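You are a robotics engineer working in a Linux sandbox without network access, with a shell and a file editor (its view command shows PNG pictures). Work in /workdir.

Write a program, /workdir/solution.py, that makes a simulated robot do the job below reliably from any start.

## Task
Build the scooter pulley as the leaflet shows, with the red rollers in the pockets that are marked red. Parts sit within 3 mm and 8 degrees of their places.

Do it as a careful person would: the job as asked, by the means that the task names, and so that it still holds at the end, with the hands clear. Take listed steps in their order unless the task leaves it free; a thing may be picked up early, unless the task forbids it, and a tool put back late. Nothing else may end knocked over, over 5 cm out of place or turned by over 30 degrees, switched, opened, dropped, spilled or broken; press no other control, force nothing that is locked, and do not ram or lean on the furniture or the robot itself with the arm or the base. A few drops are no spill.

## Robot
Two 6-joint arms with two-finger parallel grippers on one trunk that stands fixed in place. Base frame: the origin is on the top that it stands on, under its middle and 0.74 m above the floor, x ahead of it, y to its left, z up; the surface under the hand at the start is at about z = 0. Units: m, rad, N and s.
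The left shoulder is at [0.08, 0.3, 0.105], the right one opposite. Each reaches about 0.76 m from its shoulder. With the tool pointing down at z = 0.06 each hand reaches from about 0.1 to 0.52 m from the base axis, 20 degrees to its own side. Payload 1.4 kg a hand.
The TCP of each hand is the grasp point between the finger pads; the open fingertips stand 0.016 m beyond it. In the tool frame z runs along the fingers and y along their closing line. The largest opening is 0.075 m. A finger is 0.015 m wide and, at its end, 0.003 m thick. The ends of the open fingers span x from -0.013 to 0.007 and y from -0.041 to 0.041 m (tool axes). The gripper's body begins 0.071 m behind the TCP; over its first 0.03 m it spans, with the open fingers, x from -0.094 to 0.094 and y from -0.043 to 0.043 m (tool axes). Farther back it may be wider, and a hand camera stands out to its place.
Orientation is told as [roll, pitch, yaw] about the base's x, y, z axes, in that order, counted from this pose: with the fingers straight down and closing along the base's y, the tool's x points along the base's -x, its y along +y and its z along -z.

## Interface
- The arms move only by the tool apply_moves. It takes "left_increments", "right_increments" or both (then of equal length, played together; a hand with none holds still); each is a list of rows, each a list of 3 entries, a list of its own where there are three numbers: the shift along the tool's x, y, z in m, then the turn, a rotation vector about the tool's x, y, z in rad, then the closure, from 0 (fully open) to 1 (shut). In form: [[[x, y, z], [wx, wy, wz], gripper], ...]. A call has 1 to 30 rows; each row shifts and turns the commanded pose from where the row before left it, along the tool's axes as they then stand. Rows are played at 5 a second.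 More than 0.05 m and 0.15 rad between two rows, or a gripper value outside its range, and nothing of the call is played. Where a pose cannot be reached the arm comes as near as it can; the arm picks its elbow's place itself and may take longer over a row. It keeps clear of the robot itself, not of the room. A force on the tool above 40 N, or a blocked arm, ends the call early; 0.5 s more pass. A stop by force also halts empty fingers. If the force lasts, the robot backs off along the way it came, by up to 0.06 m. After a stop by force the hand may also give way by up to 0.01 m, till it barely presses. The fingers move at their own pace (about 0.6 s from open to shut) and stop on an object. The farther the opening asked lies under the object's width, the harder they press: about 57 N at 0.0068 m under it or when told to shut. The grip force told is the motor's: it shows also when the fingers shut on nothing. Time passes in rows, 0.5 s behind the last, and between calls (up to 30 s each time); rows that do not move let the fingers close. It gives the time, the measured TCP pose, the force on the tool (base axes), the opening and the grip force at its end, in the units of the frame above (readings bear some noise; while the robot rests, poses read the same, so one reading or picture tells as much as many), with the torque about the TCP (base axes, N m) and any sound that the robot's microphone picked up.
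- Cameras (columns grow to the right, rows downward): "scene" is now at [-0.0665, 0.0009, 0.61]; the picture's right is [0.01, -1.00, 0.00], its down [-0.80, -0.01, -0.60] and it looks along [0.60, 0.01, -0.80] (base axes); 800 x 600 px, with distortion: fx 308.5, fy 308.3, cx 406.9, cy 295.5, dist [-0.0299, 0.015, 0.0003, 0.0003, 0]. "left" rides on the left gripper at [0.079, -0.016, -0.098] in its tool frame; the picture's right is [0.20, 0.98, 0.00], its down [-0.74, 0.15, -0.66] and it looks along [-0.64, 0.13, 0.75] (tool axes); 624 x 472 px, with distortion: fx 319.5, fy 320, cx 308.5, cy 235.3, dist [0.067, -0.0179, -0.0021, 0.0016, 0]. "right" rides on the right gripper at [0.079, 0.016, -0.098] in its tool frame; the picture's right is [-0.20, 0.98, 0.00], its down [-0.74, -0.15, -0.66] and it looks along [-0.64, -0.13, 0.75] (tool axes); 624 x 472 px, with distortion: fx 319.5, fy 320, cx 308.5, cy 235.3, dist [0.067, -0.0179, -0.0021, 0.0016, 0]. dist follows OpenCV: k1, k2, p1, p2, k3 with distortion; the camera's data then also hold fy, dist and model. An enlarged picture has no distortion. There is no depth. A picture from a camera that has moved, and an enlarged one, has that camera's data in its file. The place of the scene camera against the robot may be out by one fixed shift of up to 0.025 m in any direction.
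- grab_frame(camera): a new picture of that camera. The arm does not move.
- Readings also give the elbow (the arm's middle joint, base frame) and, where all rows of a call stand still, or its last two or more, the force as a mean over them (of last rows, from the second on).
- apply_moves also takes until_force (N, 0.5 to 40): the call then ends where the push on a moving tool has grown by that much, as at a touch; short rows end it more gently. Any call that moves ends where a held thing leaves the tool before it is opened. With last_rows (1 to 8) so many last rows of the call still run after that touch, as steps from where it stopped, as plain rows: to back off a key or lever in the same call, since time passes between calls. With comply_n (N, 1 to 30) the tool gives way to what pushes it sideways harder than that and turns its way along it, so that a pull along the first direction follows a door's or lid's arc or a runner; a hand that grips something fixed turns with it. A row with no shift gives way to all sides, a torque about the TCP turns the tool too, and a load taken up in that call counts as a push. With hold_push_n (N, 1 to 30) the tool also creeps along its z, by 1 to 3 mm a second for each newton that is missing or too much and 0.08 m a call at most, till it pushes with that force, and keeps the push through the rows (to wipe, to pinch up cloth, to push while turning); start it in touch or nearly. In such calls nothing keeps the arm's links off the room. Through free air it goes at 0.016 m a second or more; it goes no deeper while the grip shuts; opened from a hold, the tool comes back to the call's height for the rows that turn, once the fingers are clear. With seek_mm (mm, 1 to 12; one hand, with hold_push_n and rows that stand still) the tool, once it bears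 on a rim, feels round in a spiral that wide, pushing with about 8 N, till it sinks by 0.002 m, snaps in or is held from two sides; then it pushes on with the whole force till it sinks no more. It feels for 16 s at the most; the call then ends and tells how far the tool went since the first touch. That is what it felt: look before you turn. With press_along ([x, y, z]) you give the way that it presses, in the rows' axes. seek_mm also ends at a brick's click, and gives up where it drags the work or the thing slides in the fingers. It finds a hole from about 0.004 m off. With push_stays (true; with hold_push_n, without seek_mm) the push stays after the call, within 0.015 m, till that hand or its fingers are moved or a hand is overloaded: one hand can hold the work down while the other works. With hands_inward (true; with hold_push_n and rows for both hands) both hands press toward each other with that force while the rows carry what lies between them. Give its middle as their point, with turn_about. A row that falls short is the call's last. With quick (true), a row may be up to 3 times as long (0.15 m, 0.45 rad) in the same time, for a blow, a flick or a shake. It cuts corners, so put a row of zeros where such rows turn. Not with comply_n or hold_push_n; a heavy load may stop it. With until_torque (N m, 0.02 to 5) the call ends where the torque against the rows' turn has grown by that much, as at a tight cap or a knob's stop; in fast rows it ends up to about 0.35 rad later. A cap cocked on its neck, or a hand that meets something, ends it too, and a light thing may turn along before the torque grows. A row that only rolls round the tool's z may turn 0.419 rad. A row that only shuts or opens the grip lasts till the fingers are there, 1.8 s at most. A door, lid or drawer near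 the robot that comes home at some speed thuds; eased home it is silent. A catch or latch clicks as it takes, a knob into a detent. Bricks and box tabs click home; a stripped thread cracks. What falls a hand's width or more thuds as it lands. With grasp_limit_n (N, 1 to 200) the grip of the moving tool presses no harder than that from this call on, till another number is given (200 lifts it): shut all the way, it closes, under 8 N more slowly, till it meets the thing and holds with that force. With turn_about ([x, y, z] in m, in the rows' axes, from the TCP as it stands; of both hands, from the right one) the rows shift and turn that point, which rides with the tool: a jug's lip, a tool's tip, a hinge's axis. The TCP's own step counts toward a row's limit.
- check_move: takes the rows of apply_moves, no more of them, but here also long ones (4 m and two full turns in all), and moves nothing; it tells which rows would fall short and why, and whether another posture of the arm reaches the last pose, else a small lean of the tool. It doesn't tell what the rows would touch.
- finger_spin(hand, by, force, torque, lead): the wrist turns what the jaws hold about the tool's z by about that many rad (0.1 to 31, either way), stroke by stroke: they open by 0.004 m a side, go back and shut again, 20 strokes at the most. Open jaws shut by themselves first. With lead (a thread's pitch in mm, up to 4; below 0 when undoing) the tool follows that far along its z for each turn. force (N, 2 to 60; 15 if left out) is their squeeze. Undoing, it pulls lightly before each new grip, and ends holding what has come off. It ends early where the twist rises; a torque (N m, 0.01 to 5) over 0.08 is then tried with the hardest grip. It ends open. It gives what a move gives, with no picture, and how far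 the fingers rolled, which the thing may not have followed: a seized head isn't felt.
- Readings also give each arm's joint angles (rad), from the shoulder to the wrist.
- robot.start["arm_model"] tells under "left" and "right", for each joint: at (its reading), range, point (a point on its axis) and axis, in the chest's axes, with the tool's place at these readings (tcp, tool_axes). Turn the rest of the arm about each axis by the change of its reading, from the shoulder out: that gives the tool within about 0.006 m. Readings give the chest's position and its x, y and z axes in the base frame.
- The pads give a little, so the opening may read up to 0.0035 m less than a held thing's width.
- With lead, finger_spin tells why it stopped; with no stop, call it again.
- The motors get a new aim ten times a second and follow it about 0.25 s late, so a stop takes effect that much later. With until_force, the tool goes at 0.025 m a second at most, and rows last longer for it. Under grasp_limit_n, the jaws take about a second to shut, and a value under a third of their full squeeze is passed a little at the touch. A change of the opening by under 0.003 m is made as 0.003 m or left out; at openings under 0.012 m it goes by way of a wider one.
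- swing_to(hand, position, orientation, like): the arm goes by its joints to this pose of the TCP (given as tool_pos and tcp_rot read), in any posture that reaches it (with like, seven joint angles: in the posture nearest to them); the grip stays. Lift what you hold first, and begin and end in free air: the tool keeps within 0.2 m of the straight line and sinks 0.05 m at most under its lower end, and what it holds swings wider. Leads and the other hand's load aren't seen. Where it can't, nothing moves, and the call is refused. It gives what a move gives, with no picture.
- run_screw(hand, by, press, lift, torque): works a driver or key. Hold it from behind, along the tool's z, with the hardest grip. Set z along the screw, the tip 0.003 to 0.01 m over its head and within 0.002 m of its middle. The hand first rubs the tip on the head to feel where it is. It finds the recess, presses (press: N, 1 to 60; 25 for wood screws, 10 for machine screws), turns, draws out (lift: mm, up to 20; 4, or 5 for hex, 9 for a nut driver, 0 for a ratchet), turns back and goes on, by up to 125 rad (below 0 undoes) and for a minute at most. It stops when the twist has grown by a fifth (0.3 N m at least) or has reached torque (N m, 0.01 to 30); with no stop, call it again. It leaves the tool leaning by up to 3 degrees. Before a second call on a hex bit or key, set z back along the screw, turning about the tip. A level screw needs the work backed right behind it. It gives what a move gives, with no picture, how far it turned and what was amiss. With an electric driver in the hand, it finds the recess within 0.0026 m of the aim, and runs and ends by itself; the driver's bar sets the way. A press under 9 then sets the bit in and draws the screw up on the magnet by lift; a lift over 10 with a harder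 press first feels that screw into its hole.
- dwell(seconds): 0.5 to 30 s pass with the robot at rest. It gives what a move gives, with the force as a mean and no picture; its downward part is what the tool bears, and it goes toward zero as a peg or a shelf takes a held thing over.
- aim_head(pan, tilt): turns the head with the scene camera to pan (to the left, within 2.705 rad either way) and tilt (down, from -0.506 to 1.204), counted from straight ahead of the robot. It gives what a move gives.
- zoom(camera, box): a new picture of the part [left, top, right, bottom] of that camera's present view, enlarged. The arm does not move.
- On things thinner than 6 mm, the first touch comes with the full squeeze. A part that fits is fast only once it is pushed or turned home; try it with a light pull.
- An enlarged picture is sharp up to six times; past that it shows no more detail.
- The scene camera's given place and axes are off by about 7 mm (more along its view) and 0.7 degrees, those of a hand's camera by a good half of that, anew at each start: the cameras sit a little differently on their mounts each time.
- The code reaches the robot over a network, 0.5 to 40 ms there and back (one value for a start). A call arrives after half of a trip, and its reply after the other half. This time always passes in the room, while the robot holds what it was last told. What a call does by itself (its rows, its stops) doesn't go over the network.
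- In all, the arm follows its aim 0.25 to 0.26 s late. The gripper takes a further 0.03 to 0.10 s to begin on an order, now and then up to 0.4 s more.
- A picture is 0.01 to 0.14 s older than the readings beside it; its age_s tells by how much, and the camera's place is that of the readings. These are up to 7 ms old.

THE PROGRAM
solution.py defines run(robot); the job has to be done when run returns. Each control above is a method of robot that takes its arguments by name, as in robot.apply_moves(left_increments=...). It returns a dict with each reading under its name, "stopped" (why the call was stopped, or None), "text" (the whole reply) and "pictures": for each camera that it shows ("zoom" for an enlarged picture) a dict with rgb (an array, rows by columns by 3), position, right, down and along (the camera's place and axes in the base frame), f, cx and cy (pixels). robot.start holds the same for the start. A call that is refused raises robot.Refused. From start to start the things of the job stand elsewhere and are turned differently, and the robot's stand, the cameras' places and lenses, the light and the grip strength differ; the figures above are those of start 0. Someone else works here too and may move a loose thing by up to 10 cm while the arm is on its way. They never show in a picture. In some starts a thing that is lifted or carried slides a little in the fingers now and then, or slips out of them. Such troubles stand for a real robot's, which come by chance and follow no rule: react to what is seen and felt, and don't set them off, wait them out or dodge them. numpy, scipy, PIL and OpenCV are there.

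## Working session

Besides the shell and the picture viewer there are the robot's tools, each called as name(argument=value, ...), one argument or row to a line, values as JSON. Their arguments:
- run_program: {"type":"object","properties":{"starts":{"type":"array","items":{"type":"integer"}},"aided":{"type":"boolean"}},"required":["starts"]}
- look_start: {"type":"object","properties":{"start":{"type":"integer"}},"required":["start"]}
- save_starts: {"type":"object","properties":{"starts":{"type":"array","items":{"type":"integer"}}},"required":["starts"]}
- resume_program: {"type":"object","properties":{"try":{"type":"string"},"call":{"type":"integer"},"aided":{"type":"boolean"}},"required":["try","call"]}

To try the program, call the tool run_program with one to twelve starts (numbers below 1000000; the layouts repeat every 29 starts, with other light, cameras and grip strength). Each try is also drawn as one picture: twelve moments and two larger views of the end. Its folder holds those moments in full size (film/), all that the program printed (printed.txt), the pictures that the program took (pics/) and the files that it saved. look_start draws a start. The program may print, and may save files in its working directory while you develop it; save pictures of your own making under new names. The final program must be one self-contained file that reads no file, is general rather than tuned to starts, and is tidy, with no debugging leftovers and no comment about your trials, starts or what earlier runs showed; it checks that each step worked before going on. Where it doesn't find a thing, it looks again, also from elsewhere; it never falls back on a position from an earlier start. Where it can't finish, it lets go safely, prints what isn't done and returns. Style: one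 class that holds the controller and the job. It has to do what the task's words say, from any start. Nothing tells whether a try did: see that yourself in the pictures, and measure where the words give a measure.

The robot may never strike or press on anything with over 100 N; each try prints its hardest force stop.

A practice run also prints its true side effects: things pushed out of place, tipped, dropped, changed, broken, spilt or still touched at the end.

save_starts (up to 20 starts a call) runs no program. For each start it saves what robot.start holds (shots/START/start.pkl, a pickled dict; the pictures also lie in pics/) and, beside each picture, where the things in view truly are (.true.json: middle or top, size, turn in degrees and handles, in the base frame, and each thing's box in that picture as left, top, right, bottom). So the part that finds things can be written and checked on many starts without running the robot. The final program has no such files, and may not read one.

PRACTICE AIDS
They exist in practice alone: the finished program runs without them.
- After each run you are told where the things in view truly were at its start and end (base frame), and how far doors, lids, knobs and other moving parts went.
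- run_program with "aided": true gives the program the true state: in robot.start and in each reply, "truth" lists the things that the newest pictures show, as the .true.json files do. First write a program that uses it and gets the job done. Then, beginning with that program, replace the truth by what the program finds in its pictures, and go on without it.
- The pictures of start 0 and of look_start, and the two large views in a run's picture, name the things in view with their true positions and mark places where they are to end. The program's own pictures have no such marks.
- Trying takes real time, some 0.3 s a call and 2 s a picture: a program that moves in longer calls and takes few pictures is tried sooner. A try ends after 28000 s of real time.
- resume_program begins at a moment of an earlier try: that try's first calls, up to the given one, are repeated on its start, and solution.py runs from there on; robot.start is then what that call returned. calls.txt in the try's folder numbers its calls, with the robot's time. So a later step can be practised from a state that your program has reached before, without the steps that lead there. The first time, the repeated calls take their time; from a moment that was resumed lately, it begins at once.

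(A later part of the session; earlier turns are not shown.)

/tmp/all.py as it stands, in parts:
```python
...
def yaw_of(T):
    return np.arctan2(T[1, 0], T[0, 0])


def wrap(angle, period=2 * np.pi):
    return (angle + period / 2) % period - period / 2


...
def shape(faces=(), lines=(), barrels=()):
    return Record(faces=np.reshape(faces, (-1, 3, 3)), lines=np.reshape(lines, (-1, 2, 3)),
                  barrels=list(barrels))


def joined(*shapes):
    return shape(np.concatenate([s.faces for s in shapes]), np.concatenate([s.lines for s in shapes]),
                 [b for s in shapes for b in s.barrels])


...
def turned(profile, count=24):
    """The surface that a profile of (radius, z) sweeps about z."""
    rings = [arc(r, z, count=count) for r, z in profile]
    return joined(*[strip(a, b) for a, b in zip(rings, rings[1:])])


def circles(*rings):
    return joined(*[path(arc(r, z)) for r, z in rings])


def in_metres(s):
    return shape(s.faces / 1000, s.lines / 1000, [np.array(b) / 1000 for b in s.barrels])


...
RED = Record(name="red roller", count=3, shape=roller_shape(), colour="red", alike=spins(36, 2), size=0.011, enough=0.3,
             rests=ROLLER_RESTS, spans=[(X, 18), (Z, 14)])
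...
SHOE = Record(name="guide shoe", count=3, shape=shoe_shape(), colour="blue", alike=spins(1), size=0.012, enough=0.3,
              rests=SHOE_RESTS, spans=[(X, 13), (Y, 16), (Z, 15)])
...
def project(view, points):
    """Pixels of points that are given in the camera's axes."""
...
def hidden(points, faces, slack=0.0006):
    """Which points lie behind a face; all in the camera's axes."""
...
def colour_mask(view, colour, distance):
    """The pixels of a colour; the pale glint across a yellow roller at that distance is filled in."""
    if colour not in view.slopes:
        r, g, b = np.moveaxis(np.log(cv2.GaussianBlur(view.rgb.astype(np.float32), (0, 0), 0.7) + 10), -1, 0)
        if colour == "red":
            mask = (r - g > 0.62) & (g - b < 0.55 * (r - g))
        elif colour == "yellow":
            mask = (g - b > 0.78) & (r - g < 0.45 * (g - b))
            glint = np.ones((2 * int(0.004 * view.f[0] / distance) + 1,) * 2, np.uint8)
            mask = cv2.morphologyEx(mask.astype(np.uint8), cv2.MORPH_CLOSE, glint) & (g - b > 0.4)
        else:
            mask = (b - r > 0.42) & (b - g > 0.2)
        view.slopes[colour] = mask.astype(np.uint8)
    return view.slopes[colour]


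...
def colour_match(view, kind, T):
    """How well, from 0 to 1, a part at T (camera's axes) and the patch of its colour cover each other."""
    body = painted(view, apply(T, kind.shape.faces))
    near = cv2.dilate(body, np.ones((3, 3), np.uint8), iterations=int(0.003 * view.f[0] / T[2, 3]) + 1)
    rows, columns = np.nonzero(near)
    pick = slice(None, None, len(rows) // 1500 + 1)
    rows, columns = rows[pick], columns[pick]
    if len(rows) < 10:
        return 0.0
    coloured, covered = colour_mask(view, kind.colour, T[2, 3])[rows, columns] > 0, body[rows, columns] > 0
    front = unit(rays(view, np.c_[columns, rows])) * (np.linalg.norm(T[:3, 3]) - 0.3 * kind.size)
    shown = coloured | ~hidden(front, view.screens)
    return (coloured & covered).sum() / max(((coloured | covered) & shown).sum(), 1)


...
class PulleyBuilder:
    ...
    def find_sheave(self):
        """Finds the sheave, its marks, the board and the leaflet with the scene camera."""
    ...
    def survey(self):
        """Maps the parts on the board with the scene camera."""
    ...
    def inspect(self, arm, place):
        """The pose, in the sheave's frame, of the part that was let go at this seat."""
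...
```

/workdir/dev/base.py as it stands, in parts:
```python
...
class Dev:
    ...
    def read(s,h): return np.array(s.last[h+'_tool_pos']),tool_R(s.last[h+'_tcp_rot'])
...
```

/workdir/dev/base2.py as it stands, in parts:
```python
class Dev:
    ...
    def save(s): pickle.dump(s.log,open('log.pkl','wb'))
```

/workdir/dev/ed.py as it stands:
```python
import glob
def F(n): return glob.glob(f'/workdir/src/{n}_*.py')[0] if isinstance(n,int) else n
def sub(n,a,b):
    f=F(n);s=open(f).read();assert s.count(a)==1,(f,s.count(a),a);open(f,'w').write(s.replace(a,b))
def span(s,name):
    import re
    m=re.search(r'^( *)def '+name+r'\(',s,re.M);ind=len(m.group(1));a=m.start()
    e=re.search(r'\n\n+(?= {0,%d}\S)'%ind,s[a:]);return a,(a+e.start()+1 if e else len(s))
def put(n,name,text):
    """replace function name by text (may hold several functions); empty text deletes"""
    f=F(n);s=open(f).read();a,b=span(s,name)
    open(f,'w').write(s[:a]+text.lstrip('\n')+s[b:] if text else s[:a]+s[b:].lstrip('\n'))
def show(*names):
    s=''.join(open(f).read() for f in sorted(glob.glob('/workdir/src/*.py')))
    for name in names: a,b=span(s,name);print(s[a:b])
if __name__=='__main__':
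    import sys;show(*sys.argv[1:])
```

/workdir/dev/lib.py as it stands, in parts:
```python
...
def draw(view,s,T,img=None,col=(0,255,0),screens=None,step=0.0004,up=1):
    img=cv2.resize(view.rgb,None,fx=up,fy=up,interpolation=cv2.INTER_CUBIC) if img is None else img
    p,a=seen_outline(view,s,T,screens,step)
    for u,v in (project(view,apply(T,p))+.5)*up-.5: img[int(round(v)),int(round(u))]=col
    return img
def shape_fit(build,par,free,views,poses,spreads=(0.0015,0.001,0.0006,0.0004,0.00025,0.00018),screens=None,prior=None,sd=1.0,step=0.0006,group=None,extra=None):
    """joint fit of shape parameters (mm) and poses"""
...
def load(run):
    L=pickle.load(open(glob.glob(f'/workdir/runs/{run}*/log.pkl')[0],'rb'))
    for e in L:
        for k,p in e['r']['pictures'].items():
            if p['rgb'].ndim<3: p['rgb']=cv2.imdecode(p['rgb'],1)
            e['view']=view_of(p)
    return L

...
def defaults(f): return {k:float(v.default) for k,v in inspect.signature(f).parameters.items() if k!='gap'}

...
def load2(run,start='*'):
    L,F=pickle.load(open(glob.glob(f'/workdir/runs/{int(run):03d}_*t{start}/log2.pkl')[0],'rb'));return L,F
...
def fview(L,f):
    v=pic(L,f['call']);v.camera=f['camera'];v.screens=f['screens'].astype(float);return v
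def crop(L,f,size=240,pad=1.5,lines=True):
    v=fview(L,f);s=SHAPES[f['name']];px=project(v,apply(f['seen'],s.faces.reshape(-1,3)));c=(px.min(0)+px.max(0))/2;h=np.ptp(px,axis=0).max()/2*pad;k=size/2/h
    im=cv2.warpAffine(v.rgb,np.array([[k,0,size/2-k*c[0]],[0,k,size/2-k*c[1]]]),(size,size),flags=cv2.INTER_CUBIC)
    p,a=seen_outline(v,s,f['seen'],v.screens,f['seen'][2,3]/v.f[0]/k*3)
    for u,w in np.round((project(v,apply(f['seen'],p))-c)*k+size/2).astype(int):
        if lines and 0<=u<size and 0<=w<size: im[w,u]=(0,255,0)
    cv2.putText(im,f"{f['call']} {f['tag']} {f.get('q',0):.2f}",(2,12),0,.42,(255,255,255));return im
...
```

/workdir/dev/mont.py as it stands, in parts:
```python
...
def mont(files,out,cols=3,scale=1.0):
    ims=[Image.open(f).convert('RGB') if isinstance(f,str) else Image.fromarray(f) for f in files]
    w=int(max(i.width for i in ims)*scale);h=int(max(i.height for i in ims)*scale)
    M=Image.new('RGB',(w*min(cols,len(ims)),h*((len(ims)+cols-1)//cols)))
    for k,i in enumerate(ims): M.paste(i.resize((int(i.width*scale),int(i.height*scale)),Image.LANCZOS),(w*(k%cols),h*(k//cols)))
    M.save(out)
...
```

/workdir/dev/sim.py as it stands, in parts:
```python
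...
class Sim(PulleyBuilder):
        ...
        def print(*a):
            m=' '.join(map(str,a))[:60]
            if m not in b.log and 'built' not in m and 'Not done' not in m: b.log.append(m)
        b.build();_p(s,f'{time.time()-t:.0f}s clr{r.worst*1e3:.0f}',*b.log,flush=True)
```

```bash
cd /workdir && python - <<'E'
exec(open('/workdir/dev/lib.py').read())
L,F=load2(17,3)
for n in range(155,163):
    t=L[n]['r'].get('truth') or []
    print(n,L[n]['r'].get('clock'),[(x['centre'],x['yaw'],x.get('tilt')) for x in t if 'yellow' in x['name']])
ims=[]
for s,ns in ((3,[60,76]),(2,[59,74,78,82,88])):
    L,F=load2(17,s)
    for n in ns:
        fs=[f for f in F if f['call']==n and f['name']=='red roller']
        f=max(fs,key=lambda f:f['q']);T=f['camera']@f['seen'];print(s,n,T[:3,3],np.degrees(np.arctan2(T[1,2],T[0,2])),np.degrees(T[2,2]),[round(f['q'],2) for f in fs])
        ims.append(crop(L,f,300,2.0))
mont(ims,4,'/tmp/m.png') if False else None
import inspect;print(inspect.getsource if 0 else open('dev/mont.py').read())
Image.fromarray(np.vstack([np.hstack(ims[:4]),np.hstack(ims[4:]+[ims[0]*0])])).save('/tmp/m.png')
E
```

```text
155 None [([0.413, 0.148, 0.034], -75.0, 90), ([0.494, 0.344, 0.024], -47.0, 90), ([0.534, 0.381, 0.024], -47.0, 90)]
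156 266.1 [([0.413, 0.148, 0.034], -75.0, 90), ([0.494, 0.344, 0.024], -47.0, 90), ([0.534, 0.381, 0.024], -47.0, 90)]
157 267.2 [([0.413, 0.148, 0.034], -75.0, 90), ([0.494, 0.344, 0.024], -44.0, 90), ([0.534, 0.381, 0.024], -47.0, 90)]
158 269.2 [([0.413, 0.148, 0.034], -75.0, 90), ([0.478, 0.432, 0.017], 124.0, 87), ([0.534, 0.381, 0.024], -47.0, 90)]
159 270.1 [([0.413, 0.148, 0.034], -75.0, 90), ([0.336, 0.506, 0.009], -12.0, 90), ([0.534, 0.381, 0.024], -47.0, 90)]
160 271.2 [([0.413, 0.148, 0.034], -75.0, 90), ([0.211, 0.531, 0.009], 168.0, 90), ([0.534, 0.381, 0.024], -47.0, 90)]
161 272.5 [([0.413, 0.148, 0.034], -75.0, 90), ([-0.036, 0.194, -0.73], 7.0, 105), ([0.534, 0.381, 0.024], -47.0, 90)]
162 273.5 [([0.413, 0.148, 0.034], -75.0, 90), ([-0.022, 0.237, -0.733], -28.0, 0), ([0.534, 0.381, 0.024], -47.0, 90)]
3 60 [0.1787 0.0618 0.0279] -57.59646197088758 -0.43706419822574766 [np.float64(0.54), np.float64(0.53)]
3 76 [0.2591 0.138  0.0233] 43.02258383299109 -0.11392018993846093 [np.float64(0.92), np.float64(0.93)]
2 59 [0.2498 0.0806 0.0266] -58.10607440470043 -0.47923204301486705 [np.float64(0.53), np.float64(0.54)]
2 74 [0.2512 0.0818 0.0245] -67.97242227296746 0.07893208928656467 [np.float64(0.48), np.float64(0.46)]
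2 78 [0.2507 0.0804 0.0283] -49.812197518979914 -0.05261377615181698 [np.float64(0.37), np.float64(0.37)]
2 82 [0.2499 0.0802 0.0308] -64.60111900842793 0.26782197923998047 [np.float64(0.48), np.float64(0.5)]
2 88 [-0.0031 -0.0168 -0.0006] -45.33818270030834 -57.294792391966276 [np.float64(0.44), np.float64(0.4), np.float64(0.44)]
import sys
from PIL import Image
def mont(files,out,cols=3,scale=1.0):
    ims=[Image.open(f).convert('RGB') if isinstance(f,str) else Image.fromarray(f) for f in files]
    w=int(max(i.width for i in ims)*scale);h=int(max(i.height for i in ims)*scale)
    M=Image.new('RGB',(w*min(cols,len(ims)),h*((len(ims)+cols-1)//cols)))
    for k,i in enumerate(ims): M.paste(i.resize((int(i.width*scale),int(i.height*scale)),Image.LANCZOS),(w*(k%cols),h*(k//cols)))
    M.save(out)
if __name__=='__main__': mont(sys.argv[4:],sys.argv[1],int(sys.argv[2]),float(sys.argv[3]))
```

View /tmp/m.png

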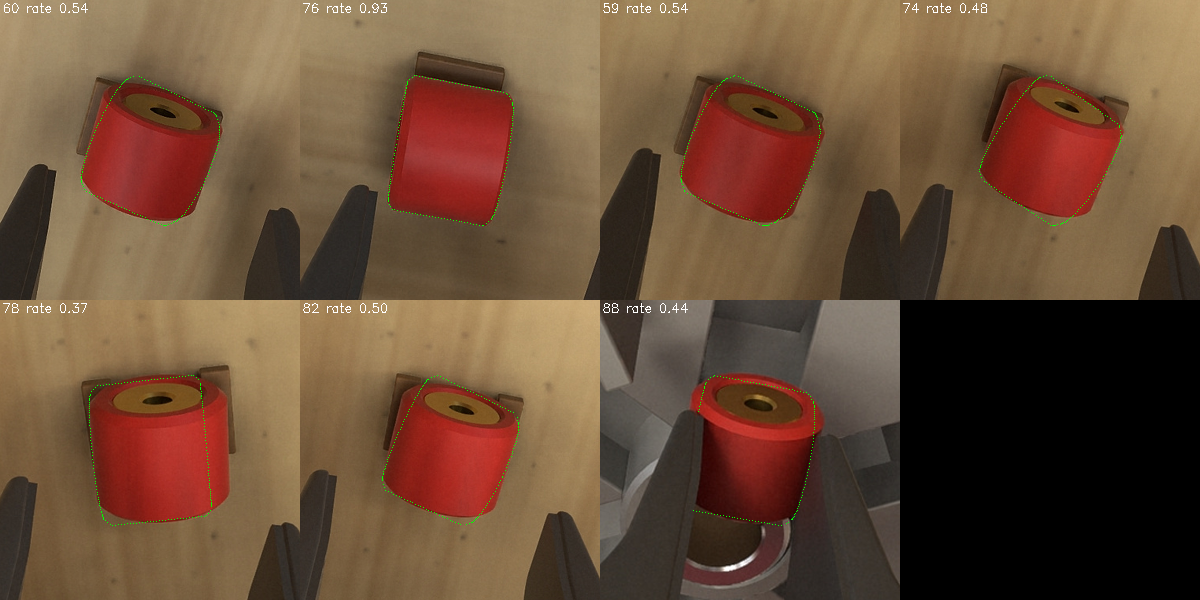

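```bash
cd /workdir
awk '/picked ramp/{f=1} f' runs/017_start0/trace.txt | cut -c1-190 | sed 's/ held.*plate/ plate/'; echo; awk '/picked ramp/{f=1} f' runs/017_start2/trace.txt | cut -c1-190| sed 's/ held.*plate/ plate/'
```

```text
[196] == picked ramp plate left  cost 0.27 gap 25.2 at [-3.6,0.0,22.6] t 336.1
[200]   miss [-1.8,0.5,55.8,-0.3,-0.8,-0.1] q 0.7 0.72 held [-2.4,0.1,-1.8,-0.3,-0.0,0.4]  
[204]   miss [0.3,0.4,27.7,0.0,0.4,-0.5] q 0.75 0.65 held [-2.4,0.0,-1.9,-0.3,0.0,0.4]  
[209]   miss [-0.1,-0.1,28.8,-0.2,0.3,0.1] q 0.76 0.67 held [-2.3,0.0,-1.9,-0.3,0.2,0.4]  
[214]   seat True [0.4,-0.1,27.4,-0.1,0.1,-0.2] 0.71 [0.68 0.68 0.68] 
[221] == picked guide shoe left  cost 0.46 gap 15.1 at [-4.1,-0.0,17.7] t 380.5
[225]   miss [-0.3,0.7,66.9,0.1,-0.1,0.2] q 0.76 0.76 plate [0.4,-0.4,27.6,0.1,-0.2,-0.3] notch [0.4,-0.7]
[230]   miss [1.0,0.4,52.5,0.2,0.2,0.1] q 0.77 0.76 plate [0.5,-0.4,27.6,-0.0,-0.2,-0.3] notch [0.5,-0.6]
[233]   miss [0.8,-0.4,33.5,-0.6,0.6,0.0] q 0.8 0.48 plate [0.3,-0.4,27.8,0.1,0.0,-0.1] notch [0.3,-0.4]
[233]   lower True [0.8,-0.4,33.5,-0.6,0.6,0.0] [-0.2, 0.7, 0.8]
[238]   seat True [1.1,-0.3,34.1,-1.5,0.4,0.7] 0.71 [0.74 0.73 0.74 0.7 ] plate [0.3,-0.5,27.4,-0.1,-0.2,-0.2] notch [0.3,-0.6]
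[247] == picked guide shoe left  cost 0.58 gap 15.1 at [-3.8,0.0,17.5] t 424.0
[251]   miss [-1.3,0.5,68.3,0.2,-0.7,-0.1] q 0.74 0.71 plate [0.9,-0.4,27.9,-0.2,-0.3,0.3] notch [-0.1,1.2]
[253]   miss [1.7,1.9,50.8,-0.1,0.3,0.0] q 0.75 0.77 plate [0.9,-0.5,27.9,-0.1,-0.0,-0.1] notch [-0.1,1.0]
[255]   miss [-0.6,0.2,51.8,-0.0,-0.1,-0.3] q 0.75 0.77 plate [0.9,-0.5,27.8,-0.1,-0.0,0.3] notch [-0.1,1.2]
[258]   miss [0.5,-1.2,49.8,-0.9,-0.3,0.0] q 0.75 0.74 plate [1.0,-0.4,27.8,-0.3,0.1,0.3] notch [-0.2,1.2]
[258]   lower False [0.5,-1.2,49.8,-0.9,-0.3,0.0] [1.9, -0.8, 9.4]
[261]   miss [2.6,0.5,52.5,-0.3,-0.0,0.3] q 0.75 0.76 plate [0.9,-0.5,27.9,-0.2,-0.1,-0.1] notch [-0.1,1.0]
[264]   miss [0.0,-0.0,51.3,-0.1,-0.1,-0.2] q 0.75 0.77 plate [0.9,-0.5,27.8,-0.2,-0.1,0.3] notch [-0.1,1.2]
[267]   miss [1.9,0.2,36.7,-0.1,-0.4,0.4] q 0.75 0.72 plate [0.9,-0.5,28.1,1.6,-1.2,0.0] notch [-0.1,1.0]
[269]   miss [1.9,0.5,37.6,0.2,0.4,-0.9] q 0.73 0.76 plate [0.8,-0.1,27.9,-0.3,0.1,-1.1] notch [-0.3,-0.0]
[271]   miss [1.0,-0.2,37.3,-0.6,2.1,-0.4] q 0.76 0.66 plate [0.8,-0.1,27.9,-0.3,0.2,-0.5] notch [-0.3,0.4]
[273]   miss [2.1,0.6,34.1,-0.3,-1.5,-0.2] q 0.75 0.71 plate [0.7,-0.0,27.9,-0.2,0.1,-1.0] notch [-0.3,-0.0]
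[273]   lower True [2.1,0.6,34.1,-0.3,-1.5,-0.2] [0.3, -0.6, -0.5]
[278]   seat True [1.2,-0.2,33.9,1.2,0.0,1.1] 0.77 [0.72 0.72 0.7  0.69] plate [0.7,-0.1,27.9,-0.3,-0.0,-0.6] notch [-0.3,0.2]
[288] == picked ramp plate left  cost 1.5 gap 25.2 at [-5.4,0.0,22.8] t 490.4
[289]   miss [0.5,0.5,27.7,-0.2,-0.1,4.6] q 0.73 0.62 held [0.2,0.0,-0.9,0.2,0.4,-1.7]  
[294]   miss [0.2,0.5,28.7,0.4,-0.0,4.2] q 0.71 0.62 held [0.2,-0.0,-0.9,0.4,0.4,-1.9]  
[299]   miss [-1.1,-0.4,27.9,0.1,0.4,5.0] q 0.75 0.61 held [0.2,-0.0,-0.9,0.3,0.5,-1.7]  
[302]   miss [0.2,-0.2,30.7,0.6,-1.5,-0.5] q 0.58 0.6 held [0.2,0.0,-0.9,0.3,0.4,-1.9]  
[306]   miss [-0.2,0.2,28.5,-0.5,1.7,-1.1] q 0.58 0.57 held [0.2,-0.0,-0.9,0.4,0.5,-1.5]  
[311]   miss [-0.4,-0.4,28.2,0.4,-1.6,0.0] q 0.59 0.59 held [0.3,-0.0,-0.9,0.4,0.5,-1.6]  
[316]   seat True [-0.6,0.1,27.6,-0.0,0.2,-0.4] 0.71 [0.66 0.52 0.52] 
[322] == picked guide shoe left  cost 2.19 gap 15.1 at [-4.8,-0.0,15.7] t 554.0
[326]   miss [-0.3,-0.6,67.4,0.0,0.1,-0.3] q 0.76 0.35 plate [0.2,-0.5,27.8,0.1,-0.0,-0.6] notch [-0.5,-0.3]
[329]   miss [-0.8,0.1,51.9,-0.5,0.2,-0.1] q 0.74 0.33 plate [0.4,-0.6,27.7,-0.1,0.0,-0.5] notch [-0.7,-0.3]
[332]   miss [1.7,0.6,48.9,0.9,-0.3,-0.1] q 0.73 0.35 plate [0.4,-0.7,27.7,0.2,0.1,-0.5] notch [-0.8,-0.3]
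[332]   lower False [1.7,0.6,48.9,0.9,-0.3,-0.1] [1.1, -0.5, 11.2]
[334]   miss [0.8,0.4,51.6,-0.1,0.2,-0.1] q 0.74 0.35 plate [0.3,-0.6,27.8,-0.1,0.0,-0.5] notch [-0.7,-0.4]
[337]   miss [0.7,-0.0,48.8,0.7,-0.4,-0.1] q 0.74 0.33 plate [0.4,-0.7,27.7,0.2,0.1,-0.5] notch [-0.8,-0.3]
[337]   lower False [0.7,-0.0,48.8,0.7,-0.4,-0.1] [-0.6, 0.0, 12.3]
[339]   miss [0.7,1.9,52.2,0.4,0.2,0.1] q 0.74 0.35 plate [0.4,-0.7,27.7,-0.1,-0.0,-0.6] notch [-0.8,-0.4]
[342]   miss [0.0,-0.4,51.3,-0.4,0.1,-0.2] q 0.74 0.36 plate [0.4,-0.7,27.7,-0.1,-0.0,-0.5] notch [-0.7,-0.4]
[345]   miss [1.0,0.8,48.9,1.1,0.4,0.1] q 0.74 0.34 plate [0.4,-0.8,27.7,0.2,0.1,-0.6] notch [-0.9,-0.3]
[345]   lower False [1.0,0.8,48.9,1.1,0.4,0.1] [0.1, 0.1, 11.6]
[348]   miss [0.4,0.4,51.8,0.2,-0.1,0.0] q 0.74 0.34 plate [0.4,-0.7,27.7,-0.1,0.0,-0.6] notch [-0.8,-0.4]
[351]   miss [0.9,0.3,48.9,0.9,-0.1,-0.3] q 0.74 0.37 plate [0.4,-0.8,27.7,0.2,0.1,-0.6] notch [-0.9,-0.4]
[351]   lower False [0.9,0.3,48.9,0.9,-0.1,-0.3] [0.3, -0.9, 11.7]
[354]   miss [0.6,-0.5,51.6,-0.1,-0.1,0.3] q 0.73 0.32 plate [0.3,-0.7,27.7,-0.0,0.0,-0.6] notch [-0.8,-0.4]
[357]   miss [1.3,0.9,48.7,0.7,-0.0,0.0] q 0.74 0.37 plate [0.4,-0.8,27.7,0.2,0.1,-0.6] notch [-0.9,-0.4]
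[357]   lower False [1.3,0.9,48.7,0.7,-0.0,0.0] [0.7, -1.5, 9.9]
[359]   miss [1.1,0.8,51.3,-0.1,0.1,0.2] q 0.74 0.33 plate [0.4,-0.7,27.8,-0.1,-0.0,-0.6] notch [-0.8,-0.4]
[362]   miss [1.0,0.2,48.9,0.7,-0.2,0.1] q 0.74 0.32 plate [0.4,-0.8,27.7,0.2,0.0,-0.7] notch [-0.9,-0.4]
[362]   lower False [1.0,0.2,48.9,0.7,-0.2,0.1] [-0.3, -0.1, 12.3]
[366]   miss [1.0,0.4,52.1,0.4,0.1,0.2] q 0.73 0.34 plate [0.4,-0.7,27.8,-0.1,0.1,-0.7] notch [-0.8,-0.5]
[369]   miss [1.3,0.0,48.9,0.7,-0.1,-0.3] q 0.74 0.35 plate [0.4,-0.8,27.7,0.2,0.1,-0.7] notch [-0.9,-0.4]
[369]   lower False [1.3,0.0,48.9,0.7,-0.1,-0.3] [-0.4, -0.8, 12.2]
[374]   miss [0.8,-0.0,53.5,0.4,0.2,0.2] q 0.73 0.35 plate [0.4,-0.7,27.7,-0.1,-0.0,-0.7] notch [-0.8,-0.5]
[377]   miss [0.8,-0.3,48.7,0.9,-0.4,-0.1] q 0.74 0.33 plate [0.4,-0.9,27.7,0.1,0.1,-0.8] notch [-0.9,-0.5]
[377]   lower False [0.8,-0.3,48.7,0.9,-0.4,-0.1] [0.1, -0.8, 11.7]
[380]   miss [1.2,0.3,52.7,0.1,0.0,-0.4] q 0.74 0.35 plate [0.4,-0.7,27.7,-0.1,-0.0,-0.7] notch [-0.8,-0.5]
[383]   miss [1.3,0.5,48.8,1.2,-0.2,0.0] q 0.73 0.31 plate [0.4,-0.8,27.7,0.2,0.1,-0.7] notch [-0.9,-0.5]
[383]   lower False [1.3,0.5,48.8,1.2,-0.2,0.0] [0.7, 0.0, 11.7]
[385]   miss [0.8,-0.2,51.1,-0.2,0.5,0.0] q 0.72 0.34 plate [0.4,-0.7,27.7,-0.0,0.0,-0.8] notch [-0.8,-0.5]
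[388]   miss [2.0,0.2,48.9,0.8,-0.4,-0.2] q 0.75 0.33 plate [0.4,-0.8,27.7,0.2,0.1,-0.8] notch [-0.9,-0.5]
[388]   lower False [2.0,0.2,48.9,0.8,-0.4,-0.2] [0.5, -0.7, 11.8]
[390]   miss [1.1,0.6,51.4,-0.2,0.1,-0.0] q 0.73 0.35 plate [0.4,-0.7,27.7,-0.0,0.0,-0.8] notch [-0.8,-0.6]
[393]   miss [1.3,0.9,48.9,1.0,-0.2,-0.2] q 0.74 0.35 plate [0.4,-0.9,27.7,0.2,0.1,-0.8] notch [-1.0,-0.5]
[393]   lower False [1.3,0.9,48.9,1.0,-0.2,-0.2] [0.5, 0.0, 11.8]
[393] Setback: the guide shoe does not go into its seat
[397]   miss [2.6,-0.5,65.2,0.2,0.2,-0.0] q 0.76 0.31 plate [0.3,-0.7,27.8,0.0,-0.0,-0.9] notch [-0.7,-0.5]
[401]   miss [-2.0,0.9,52.5,-0.4,0.1,0.1] q 0.73 0.33 plate [0.4,-0.7,27.7,-0.1,-0.0,-0.9] notch [-0.8,-0.6]
[405]   miss [-0.1,-1.0,52.3,0.0,-0.4,-0.1] q 0.74 0.33 plate [0.3,-0.7,27.8,-0.1,0.0,-0.9] notch [-0.8,-0.6]
[408]   miss [-0.7,0.2,53.0,-0.2,-0.1,-0.1] q 0.74 0.33 plate [0.3,-0.7,27.8,-0.0,0.0,-0.9] notch [-0.8,-0.6]
[411]   miss [-0.4,-0.3,34.9,-0.3,0.5,0.8] q 0.73 0.21 plate [0.5,-0.9,28.0,-0.7,-0.5,-0.5] notch [-1.1,-0.3]
[411]   lower True [-0.4,-0.3,34.9,-0.3,0.5,0.8] [0.2, 1.0, 0.6]
[416]   seat True [0.5,-0.1,33.4,-0.1,-1.7,-0.6] 0.75 [0.64 0.67 0.58 0.55] plate [0.5,-0.9,27.8,0.1,-0.0,-0.3] notch [-1.0,-0.2]
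[416] The pulley is built.

[270] == picked ramp plate left  cost 0.89 gap 25.0 at [-12.3,-0.0,21.5] t 472.5
[275]   miss [0.5,1.2,48.0,0.8,0.2,1.4] q 0.72 0.78 held [2.3,0.0,1.2,0.6,0.7,-0.7]  
[282]   miss [0.9,-0.5,30.4,0.7,-0.7,1.0] q 0.78 0.78 held [2.6,-0.1,0.7,0.7,0.7,-0.5]  
[284]   miss [0.4,-0.5,28.6,-0.0,-0.3,0.3] q 0.76 0.78 held [2.5,-0.1,0.9,0.6,0.7,-0.6]  
[289]   miss [-0.3,-0.4,28.0,-0.5,-0.1,1.4] q 0.76 0.78 held [2.5,-0.1,0.8,0.6,0.8,-0.6]  
[291]   miss [0.7,0.4,29.4,0.7,-0.1,0.3] q 0.77 0.78 held [2.6,-0.1,0.7,0.6,0.7,-0.5]  
[293]   miss [0.1,0.2,29.1,-0.0,0.7,0.2] q 0.77 0.78 held [2.5,-0.1,0.9,0.6,0.8,-0.6]  
[298]   seat True [-0.0,-0.1,28.3,-0.2,-0.3,0.1] 0.74 [0.76 0.76 0.61] 
[304] == picked guide shoe left  cost 0.47 gap 15.1 at [-3.9,0.0,15.6] t 532.3
[308]   miss [4.0,-1.0,68.1,0.1,-0.8,-0.3] q 0.73 0.65 plate [-0.1,-0.1,27.9,-0.1,0.1,0.6] notch [-0.0,0.6]
[311]   miss [-1.7,0.8,51.0,-0.3,-0.1,0.3] q 0.74 0.67 plate [-0.1,-0.1,28.0,0.1,-0.0,0.6] notch [-0.1,0.6]
[313]   miss [0.5,-0.0,52.5,-0.0,-0.1,0.1] q 0.74 0.67 plate [-0.1,-0.1,27.9,0.1,-0.1,0.7] notch [-0.0,0.7]
[316]   miss [2.3,0.7,32.1,-0.3,-2.4,-0.6] q 0.77 0.53 plate [0.0,-0.1,28.3,-0.8,-0.8,0.3] notch [-0.1,0.2]
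[316]   lower True [2.3,0.7,32.1,-0.3,-2.4,-0.6] [0.5, -0.1, 1.4]
[321]   seat True [0.5,0.3,35.0,1.6,-0.2,0.8] 0.75 [0.65 0.65 0.6  0.62] plate [-0.1,-0.2,27.8,0.2,0.0,0.8] notch [-0.1,0.7]
[328] == picked guide shoe left  cost 0.69 gap 15.1 at [-4.4,0.0,15.9] t 570.1
[332]   miss [0.2,0.8,69.8,0.3,0.1,0.2] q 0.8 0.77 plate [-0.4,-0.2,27.8,0.1,-0.2,0.8] notch [-0.4,0.3]
[334]   miss [1.3,-0.9,50.7,0.2,-0.5,0.2] q 0.8 0.81 plate [-0.5,-0.2,27.7,0.0,-0.3,0.8] notch [-0.5,0.3]
[336]   miss [-0.4,0.2,51.7,0.2,-0.1,-0.1] q 0.8 0.8 plate [-0.4,-0.2,27.7,0.0,-0.3,0.8] notch [-0.4,0.3]
[339]   miss [0.4,0.1,34.0,-1.0,1.3,-0.4] q 0.81 0.42 plate [-0.5,-0.2,27.7,-0.3,0.2,0.7] notch [-0.5,0.3]
[339]   lower True [0.4,0.1,34.0,-1.0,1.3,-0.4] [-0.5, -0.2, 2.0]
[344]   seat True [0.8,-0.3,33.9,-0.7,0.9,0.3] 0.75 [0.73 0.77 0.71 0.72] plate [-0.5,-0.5,27.6,-0.1,0.0,0.2] notch [-0.6,-0.4]
[350] == picked ramp plate left  cost 1.68 gap 25.2 at [-5.2,0.0,22.3] t 601.4
[351]   miss [0.6,-1.3,27.8,0.1,-0.1,0.7] q 0.79 0.65 held [0.6,-0.0,-0.2,-0.0,0.2,-0.1]  
[355]   miss [0.1,0.3,27.8,0.3,0.1,-0.6] q 0.79 0.64 held [0.6,-0.0,-0.2,-0.1,0.2,0.4]  
[360]   miss [0.5,0.3,28.3,0.1,-0.1,-0.4] q 0.79 0.64 held [0.6,-0.0,-0.2,-0.0,0.3,0.3]  
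[362]   miss [0.3,0.3,28.9,-0.1,0.0,-0.2] q 0.79 0.64 held [0.6,-0.0,-0.2,-0.1,0.3,0.4]  
[367]   seat True [-0.2,0.2,27.7,0.2,-0.1,0.3] 0.76 [0.69 0.52 0.51] 
[374] == picked guide shoe left RELAY cost 4.91 gap 15.1 at [-4.6,0.0,12.6] t 641.9
[390] == picked guide shoe left  cost 0.94 gap 15.1 at [-4.7,-0.0,15.8] t 674.7
[394]   miss [-1.6,-1.4,66.7,0.2,-0.8,-0.3] q 0.77 0.73 plate [0.1,0.1,27.7,-0.1,-0.0,0.6] notch [-0.1,0.5]
[397]   miss [1.1,1.4,51.0,0.2,0.0,-0.0] q 0.77 0.75 plate [0.0,0.1,27.6,-0.4,-0.0,0.5] notch [-0.1,0.3]
[399]   miss [-0.1,0.6,50.4,0.2,0.3,0.2] q 0.77 0.75 plate [0.0,0.1,27.7,-0.4,-0.0,0.5] notch [-0.1,0.4]
[402]   miss [2.5,-0.1,39.2,0.0,-0.0,0.6] q 0.77 0.72 plate [0.2,0.1,27.8,-0.2,-0.1,0.8] notch [-0.2,0.7]
[404]   miss [2.5,0.2,36.5,-0.2,-0.4,0.2] q 0.78 0.75 plate [0.2,0.1,28.2,1.0,-1.6,0.8] notch [-0.2,0.7]
[406]   miss [2.4,0.4,36.8,-0.2,0.1,-0.5] q 0.77 0.75 plate [0.2,0.4,27.9,-0.2,-0.1,0.9] notch [-0.4,0.6]
[408]   miss [2.9,0.6,32.6,-0.4,-0.3,-0.4] q 0.79 0.58 plate [0.2,0.4,27.9,-0.3,-0.1,0.3] notch [-0.5,0.1]
[408]   lower True [2.9,0.6,32.6,-0.4,-0.3,-0.4] [1.2, -1.0, 0.5]
[413]   seat True [0.8,-0.3,33.8,1.1,-0.3,0.2] 0.79 [0.65 0.65 0.63 0.6 ] plate [0.3,0.4,27.9,0.1,-0.1,-0.3] notch [-0.5,-0.2]
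[413] The pulley is built.
```

```bash
cd /workdir && python - <<'E'
exec(open('/workdir/dev/lib.py').read())
ims=[]
L,F=load2(17,0)
for n in range(273,317):
    t=L[n]['r'].get('truth') or []
    o=[(x['name'][:9],x['yaw']) for x in t if 'sheave' in x['name'] or 'plate' in x['name']]
    if n==273 or o!=po: print(n,L[n]['name'],o,L[n]['r'].get('left_contact_force'))
    po=o
for n,tag in ((289,'see'),(289,'load'),(302,'see'),(326,'load'),(332,'load'),(411,'load')):
    f=[f for f in F if f['call']==n and f['tag']==tag][-1]
    ims.append(crop(L,f,400,1.15 if n<320 else 2.2))
mont(ims,'/tmp/m.png',3)
E
```

```text
273 zoom [('ramp plat', -129.0), ('pulley sh', -128.0)] None
290 apply_moves [('ramp plat', -133.0), ('pulley sh', -131.0)] [0.2, -1.9, 2.6]
291 apply_moves [('ramp plat', -134.0), ('pulley sh', -132.0)] [-1.6, 1.8, -0.2]
295 apply_moves [('ramp plat', -138.0), ('pulley sh', -137.0)] [0.8, -0.6, 2.8]
300 apply_moves [('ramp plat', -143.0), ('pulley sh', -141.0)] [-0.1, -0.6, -0.9]
307 apply_moves [('ramp plat', -142.0), ('pulley sh', -142.0)] [1.3, -2.0, 1.3]
310 apply_moves [('ramp plat', -142.0), ('pulley sh', -141.0)] [-0.2, 0.1, -0.2]
```

View /tmp/m.png

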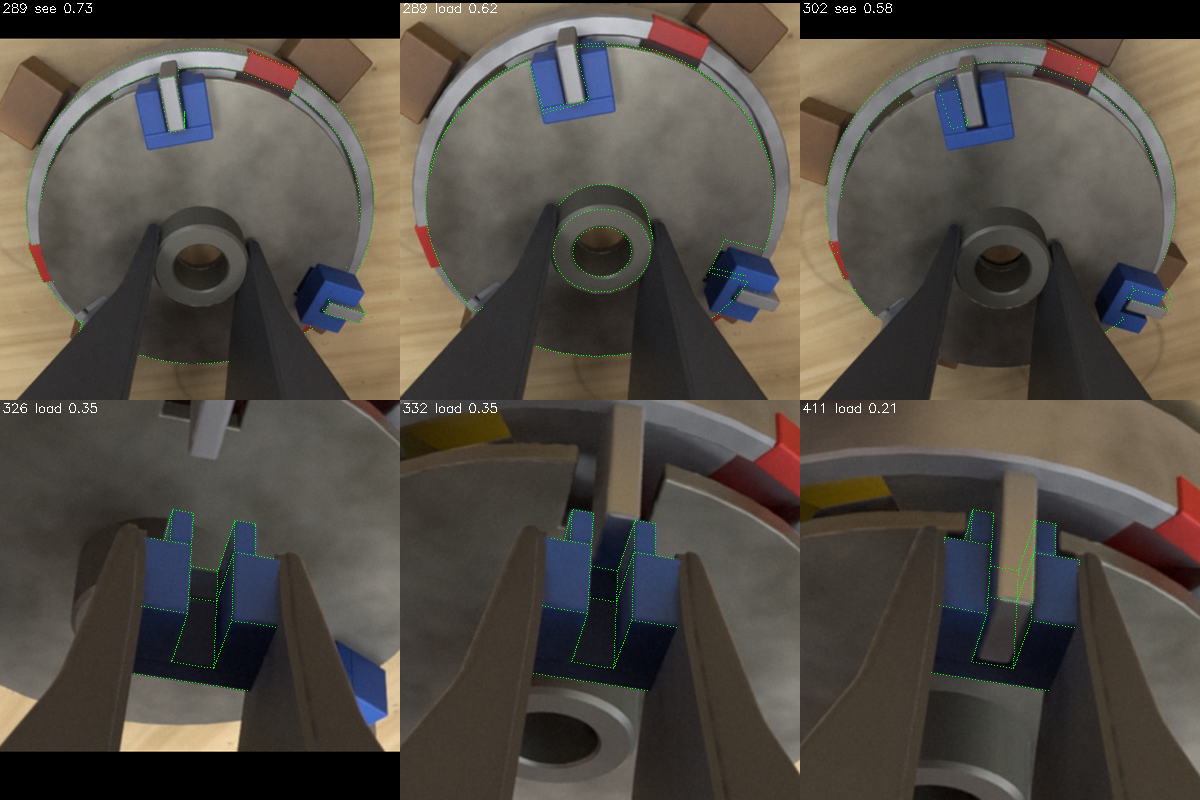

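```bash
cd /workdir && python - <<'E'
exec(open('/workdir/dev/lib.py').read())
ims=[]
for s,ns in ((0,(264,267,269,271,273)),(2,(399,402,404,406,408))):
    L,F=load2(17,s)
    for n in ns:
        t=L[n]['r'].get('truth') or []
        print(s,n,[(x['name'][:9],x['centre'],x['yaw'],x['tilt']) for x in t if 'sheave' in x['name'] or 'plate' in x['name']],L[n-1]['r'].get('left_contact_force'))
        f=[f for f in F if f['call']==n and f['tag']=='load'][-1]
        ims.append(crop(L,f,300,1.9,False))
mont(ims,'/tmp/m.png',5)
print([x for x in t if 'plate' in x['name'] or 'shoe' in x['name']][:2])
E
```

```text
0 264 [('ramp plat', [0.336, 0.087, 0.051], -130.0, 0), ('pulley sh', [0.336, 0.086, 0.037], -130.0, 0)] [-0.1, 0.0, 1.1]
0 267 [('ramp plat', [0.336, 0.087, 0.051], -130.0, 2), ('pulley sh', [0.336, 0.086, 0.037], -130.0, 0)] [-0.2, 0.1, 1.7]
0 269 [('ramp plat', [0.336, 0.087, 0.051], -130.0, 0), ('pulley sh', [0.336, 0.087, 0.037], -129.0, 0)] [-0.3, -1.3, 0.6]
0 271 [('ramp plat', [0.336, 0.087, 0.051], -130.0, 0), ('pulley sh', [0.336, 0.087, 0.037], -129.0, 0)] [-1.3, -0.7, 0.4]
0 273 [('ramp plat', [0.336, 0.087, 0.051], -129.0, 0), ('pulley sh', [0.337, 0.087, 0.037], -128.0, 0)] [0.3, -0.6, -0.5]
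2 399 [('ramp plat', [0.418, 0.163, 0.051], -21.0, 0), ('pulley sh', [0.419, 0.163, 0.037], -142.0, 0)] [3.3, -0.7, 1.4]
2 402 [('ramp plat', [0.418, 0.163, 0.051], -22.0, 0), ('pulley sh', [0.419, 0.163, 0.037], -142.0, 0)] [0.0, 0.1, 0.2]
2 404 [('ramp plat', [0.419, 0.163, 0.051], -22.0, 2), ('pulley sh', [0.419, 0.163, 0.037], -142.0, 0)] [1.4, -0.1, 3.1]
2 406 [('ramp plat', [0.418, 0.163, 0.051], -22.0, 0), ('pulley sh', [0.419, 0.163, 0.037], -142.0, 0)] [0.1, -0.3, 0.9]
2 408 [('ramp plat', [0.418, 0.163, 0.051], -22.0, 0), ('pulley sh', [0.419, 0.163, 0.037], -142.0, 0)] [1.2, -1.0, 0.5]
[{'name': 'ramp plate', 'centre': [0.418, 0.163, 0.051], 'size': [0.092, 0.092, 0.015], 'yaw': -22.0, 'tilt': 0, 'foot_top_z': [0.043, 0.058]}, {'name': 'guide shoe', 'centre': [0.404, 0.126, 0.049], 'size': [0.013, 0.016, 0.015], 'yaw': -112.0, 'tilt': 0, 'foot_top_z': [0.041, 0.056]}]
```

View /tmp/m.png

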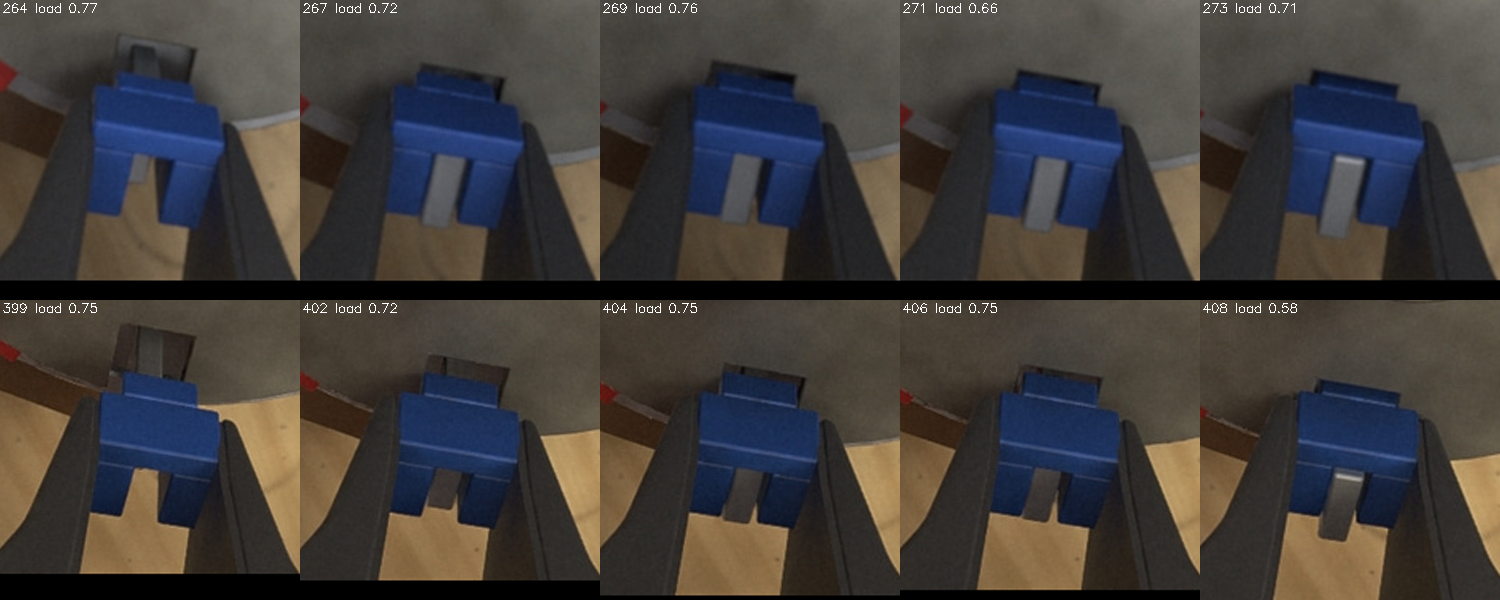

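```bash
cd /workdir && PYTHONPATH=dev python - <<'E'
from ed import *
sub(40,'''    """The pixels of a colour; the pale glint across a yellow roller at that distance is filled in."""''','''    """The pixels of a colour; a roller's brass core and its pale glint, at that distance, are filled in."""''')
sub(40,'''        if colour == "red":
            mask = (r - g > 0.62) & (g - b < 0.55 * (r - g))
        elif colour == "yellow":
            mask = (g - b > 0.78) & (r - g < 0.45 * (g - b))
            glint = np.ones((2 * int(0.004 * view.f[0] / distance) + 1,) * 2, np.uint8)
            mask = cv2.morphologyEx(mask.astype(np.uint8), cv2.MORPH_CLOSE, glint) & (g - b > 0.4)
''','''        gaps = np.ones((2 * int(0.0045 * view.f[0] / distance) + 1,) * 2, np.uint8)
        if colour == "red":
            mask = (r - g > 0.62) & (g - b < 0.55 * (r - g))
            mask |= cv2.morphologyEx(mask.astype(np.uint8), cv2.MORPH_CLOSE, gaps) & (r - b > 0.35) > 0
        elif colour == "yellow":
            mask = (g - b > 0.78) & (r - g < 0.45 * (g - b))
            mask = cv2.morphologyEx(mask.astype(np.uint8), cv2.MORPH_CLOSE, gaps) & (g - b > 0.4)
''')
sub(40,'''            mask |= cv2.morphologyEx(mask.astype(np.uint8), cv2.MORPH_CLOSE, gaps) & (r - b > 0.35) > 0''','''            mask = cv2.morphologyEx(mask.astype(np.uint8), cv2.MORPH_CLOSE, gaps) & (r - b > 0.35)''')
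sub(40,'''    shown = coloured | ~hidden(front, view.screens)''','''    shown = coloured | ~hidden(front, view.screens) & (view.rgb[rows, columns].max(1) > 40)''')
E
cat > dev/t_survey.py <<'E'
# replays first surveys: t_survey.py run:start ...
exec(open('/workdir/dev/lib.py').read())
import time
class Rep:
    class Refused(Exception): pass
    def __init__(s,L):
        s.L=L;s.start=dict(L[0]['r'],pictures={k:s.dec(p) for k,p in L[0]['r']['pictures'].items()});s.z=[e for e in L if e['name']=='zoom' and e['kw']['camera']=='scene']
    def dec(s,p): return dict(p,rgb=np.ascontiguousarray(cv2.imdecode(p['rgb'],1)[...,::-1]))
    def zoom(s,camera,box):
        e=min(s.z[:8],key=lambda e:np.abs(np.subtract(e['kw']['box'],box)).sum()//8);s.last=e;return dict(pictures={'zoom':s.dec(e['r']['pictures']['zoom'])})
for a in sys.argv[1:]:
    L,F=load2(*a.split(':'));r=Rep(L);b=PulleyBuilder(r);b.park_both=lambda:0;t=time.time();b.find_sheave();b.survey()
    print(a,f'{time.time()-t:.0f}s',' '.join(f"{p.kind.name[:3]}{p.quality:.2f}"+(f"/{np.degrees(wrap(np.arctan2(p.T[1,2],p.T[0,2])-yaw_of(b.board),np.pi)):.0f}" if 'roller' in p.kind.name else '') for p in b.lying))
E
python dev/t_survey.py 17:0 17:2 17:3
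```

```text
17:0 6s ram0.71 red0.65/-0 red0.65/-1 red0.61/-1 yel0.85/-0 yel0.84/-0 yel0.83/-1 gui0.52 gui0.47 gui0.47 bos0.70
17:2 5s ram0.71 red0.83/-0 red0.66/-1 red0.64/-82 yel0.87/-1 yel0.87/-1 yel0.86/-0 gui0.59 gui0.55 gui0.48 bos0.73
17:3 6s ram0.73 red0.83/0 red0.61/-84 red0.56/-1 yel0.88/-1 yel0.87/-1 yel0.87/-1 gui0.52 gui0.47 gui0.40 bos0.71
```

```bash
cd /workdir && cat > /tmp/t.py <<'E'
import sys;sys.argv=['x']
exec(open('/workdir/dev/t_survey.py').read())
ims=[];ms=[]
_spot=spot
def spot(view,kind,*a):
    f=_spot(view,kind,*a)
    if kind in(RED,SHOE) and f.quality>.3 and len(ims)<8:
        c=project(view,f.seen[:3,3]).astype(int);h=30
        im=draw(view,kind.shape,f.seen,up=3,step=.001);ims.append(im[3*(c[1]-h):3*(c[1]+h),3*max(c[0]-h,0):3*(c[0]+h)])
        ms.append(cv2.resize(np.dstack([colour_mask(view,kind.colour,1)*255]*3)[c[1]-h:c[1]+h,max(c[0]-h,0):c[0]+h],None,fx=3,fy=3,interpolation=0))
    return f
L,F=load2(17,3);r=Rep(L);b=PulleyBuilder(r);b.park_both=lambda:0;b.find_sheave();b.survey()
mont(ims+ms,'/tmp/m.png',len(ims))
E
python /tmp/t.py
```

```text
(no output)
```

View /tmp/m.png

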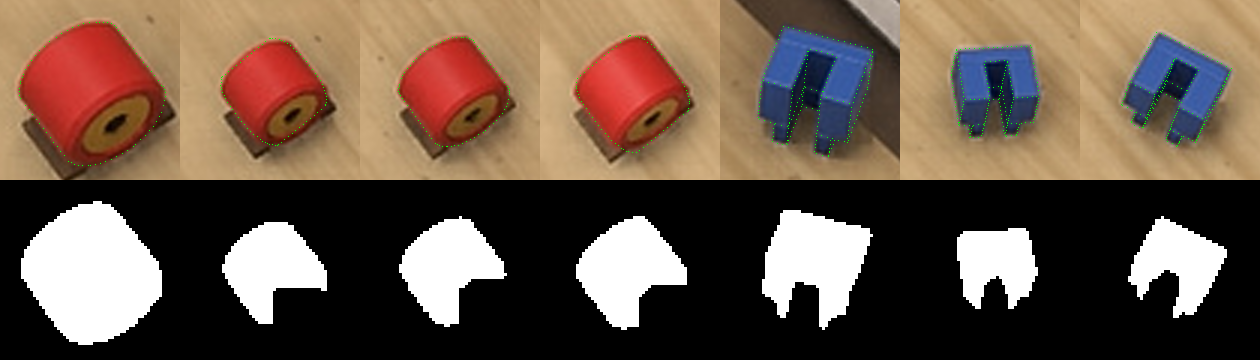

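```bash
cd /workdir && cat > /tmp/t.py <<'E'
exec(open('/workdir/dev/lib.py').read())
L,F=load2(17,2)
def build(core=5.3,hole=1.9,cz=7.0):
    profile = [(0, -7), (8.25, -7), (9, -6.25), (9, 6.25), (8.25, 7), (0, 7)]
    return in_metres(joined(turned(profile, 16), shape(barrels=[profile]),circles(*[(r,z) for r in (core,hole) for z in (cz,-cz)])))
RED.shape=build();V=[];P=[]
for n in (59,74,78,82):
    f=[f for f in F if f['call']==n][0];v=fview(L,f);fit=spot(v,RED,project(v,f['seen'][:3,3]),RED.rests);print(fit.quality,fit.T[:3,3],np.degrees(np.arctan2(fit.T[1,2],fit.T[0,2])));V.append(v);P.append(fit.seen)
shape_fit(build,defaults(build),['core','hole','cz'],V,P,spreads=(.0006,.0004,.00025,.00018))
E
python /tmp/t.py
```

```text
0.849162257071147 [0.2495 0.0795 0.0243] 41.650284696147715
0.8902698749542505 [0.2507 0.0813 0.0248] 37.20367643481691
0.8802442896834318 [0.2508 0.0818 0.0249] 37.411710584315514
0.903724358414117 [0.251  0.0818 0.0251] 37.55914053991058
core=5.30(1.00), hole=1.90(1.00), cz=7.00(1.00) share 0.887 rms px 0.42
```

```bash
cd /workdir && cat >> /tmp/t.py <<'E'
mont([draw(v,RED.shape,T) for v,T in zip(V[:3],P)],'/tmp/m.png',3,.7)
E
python /tmp/t.py >/dev/null
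```

```text
(no output)
```

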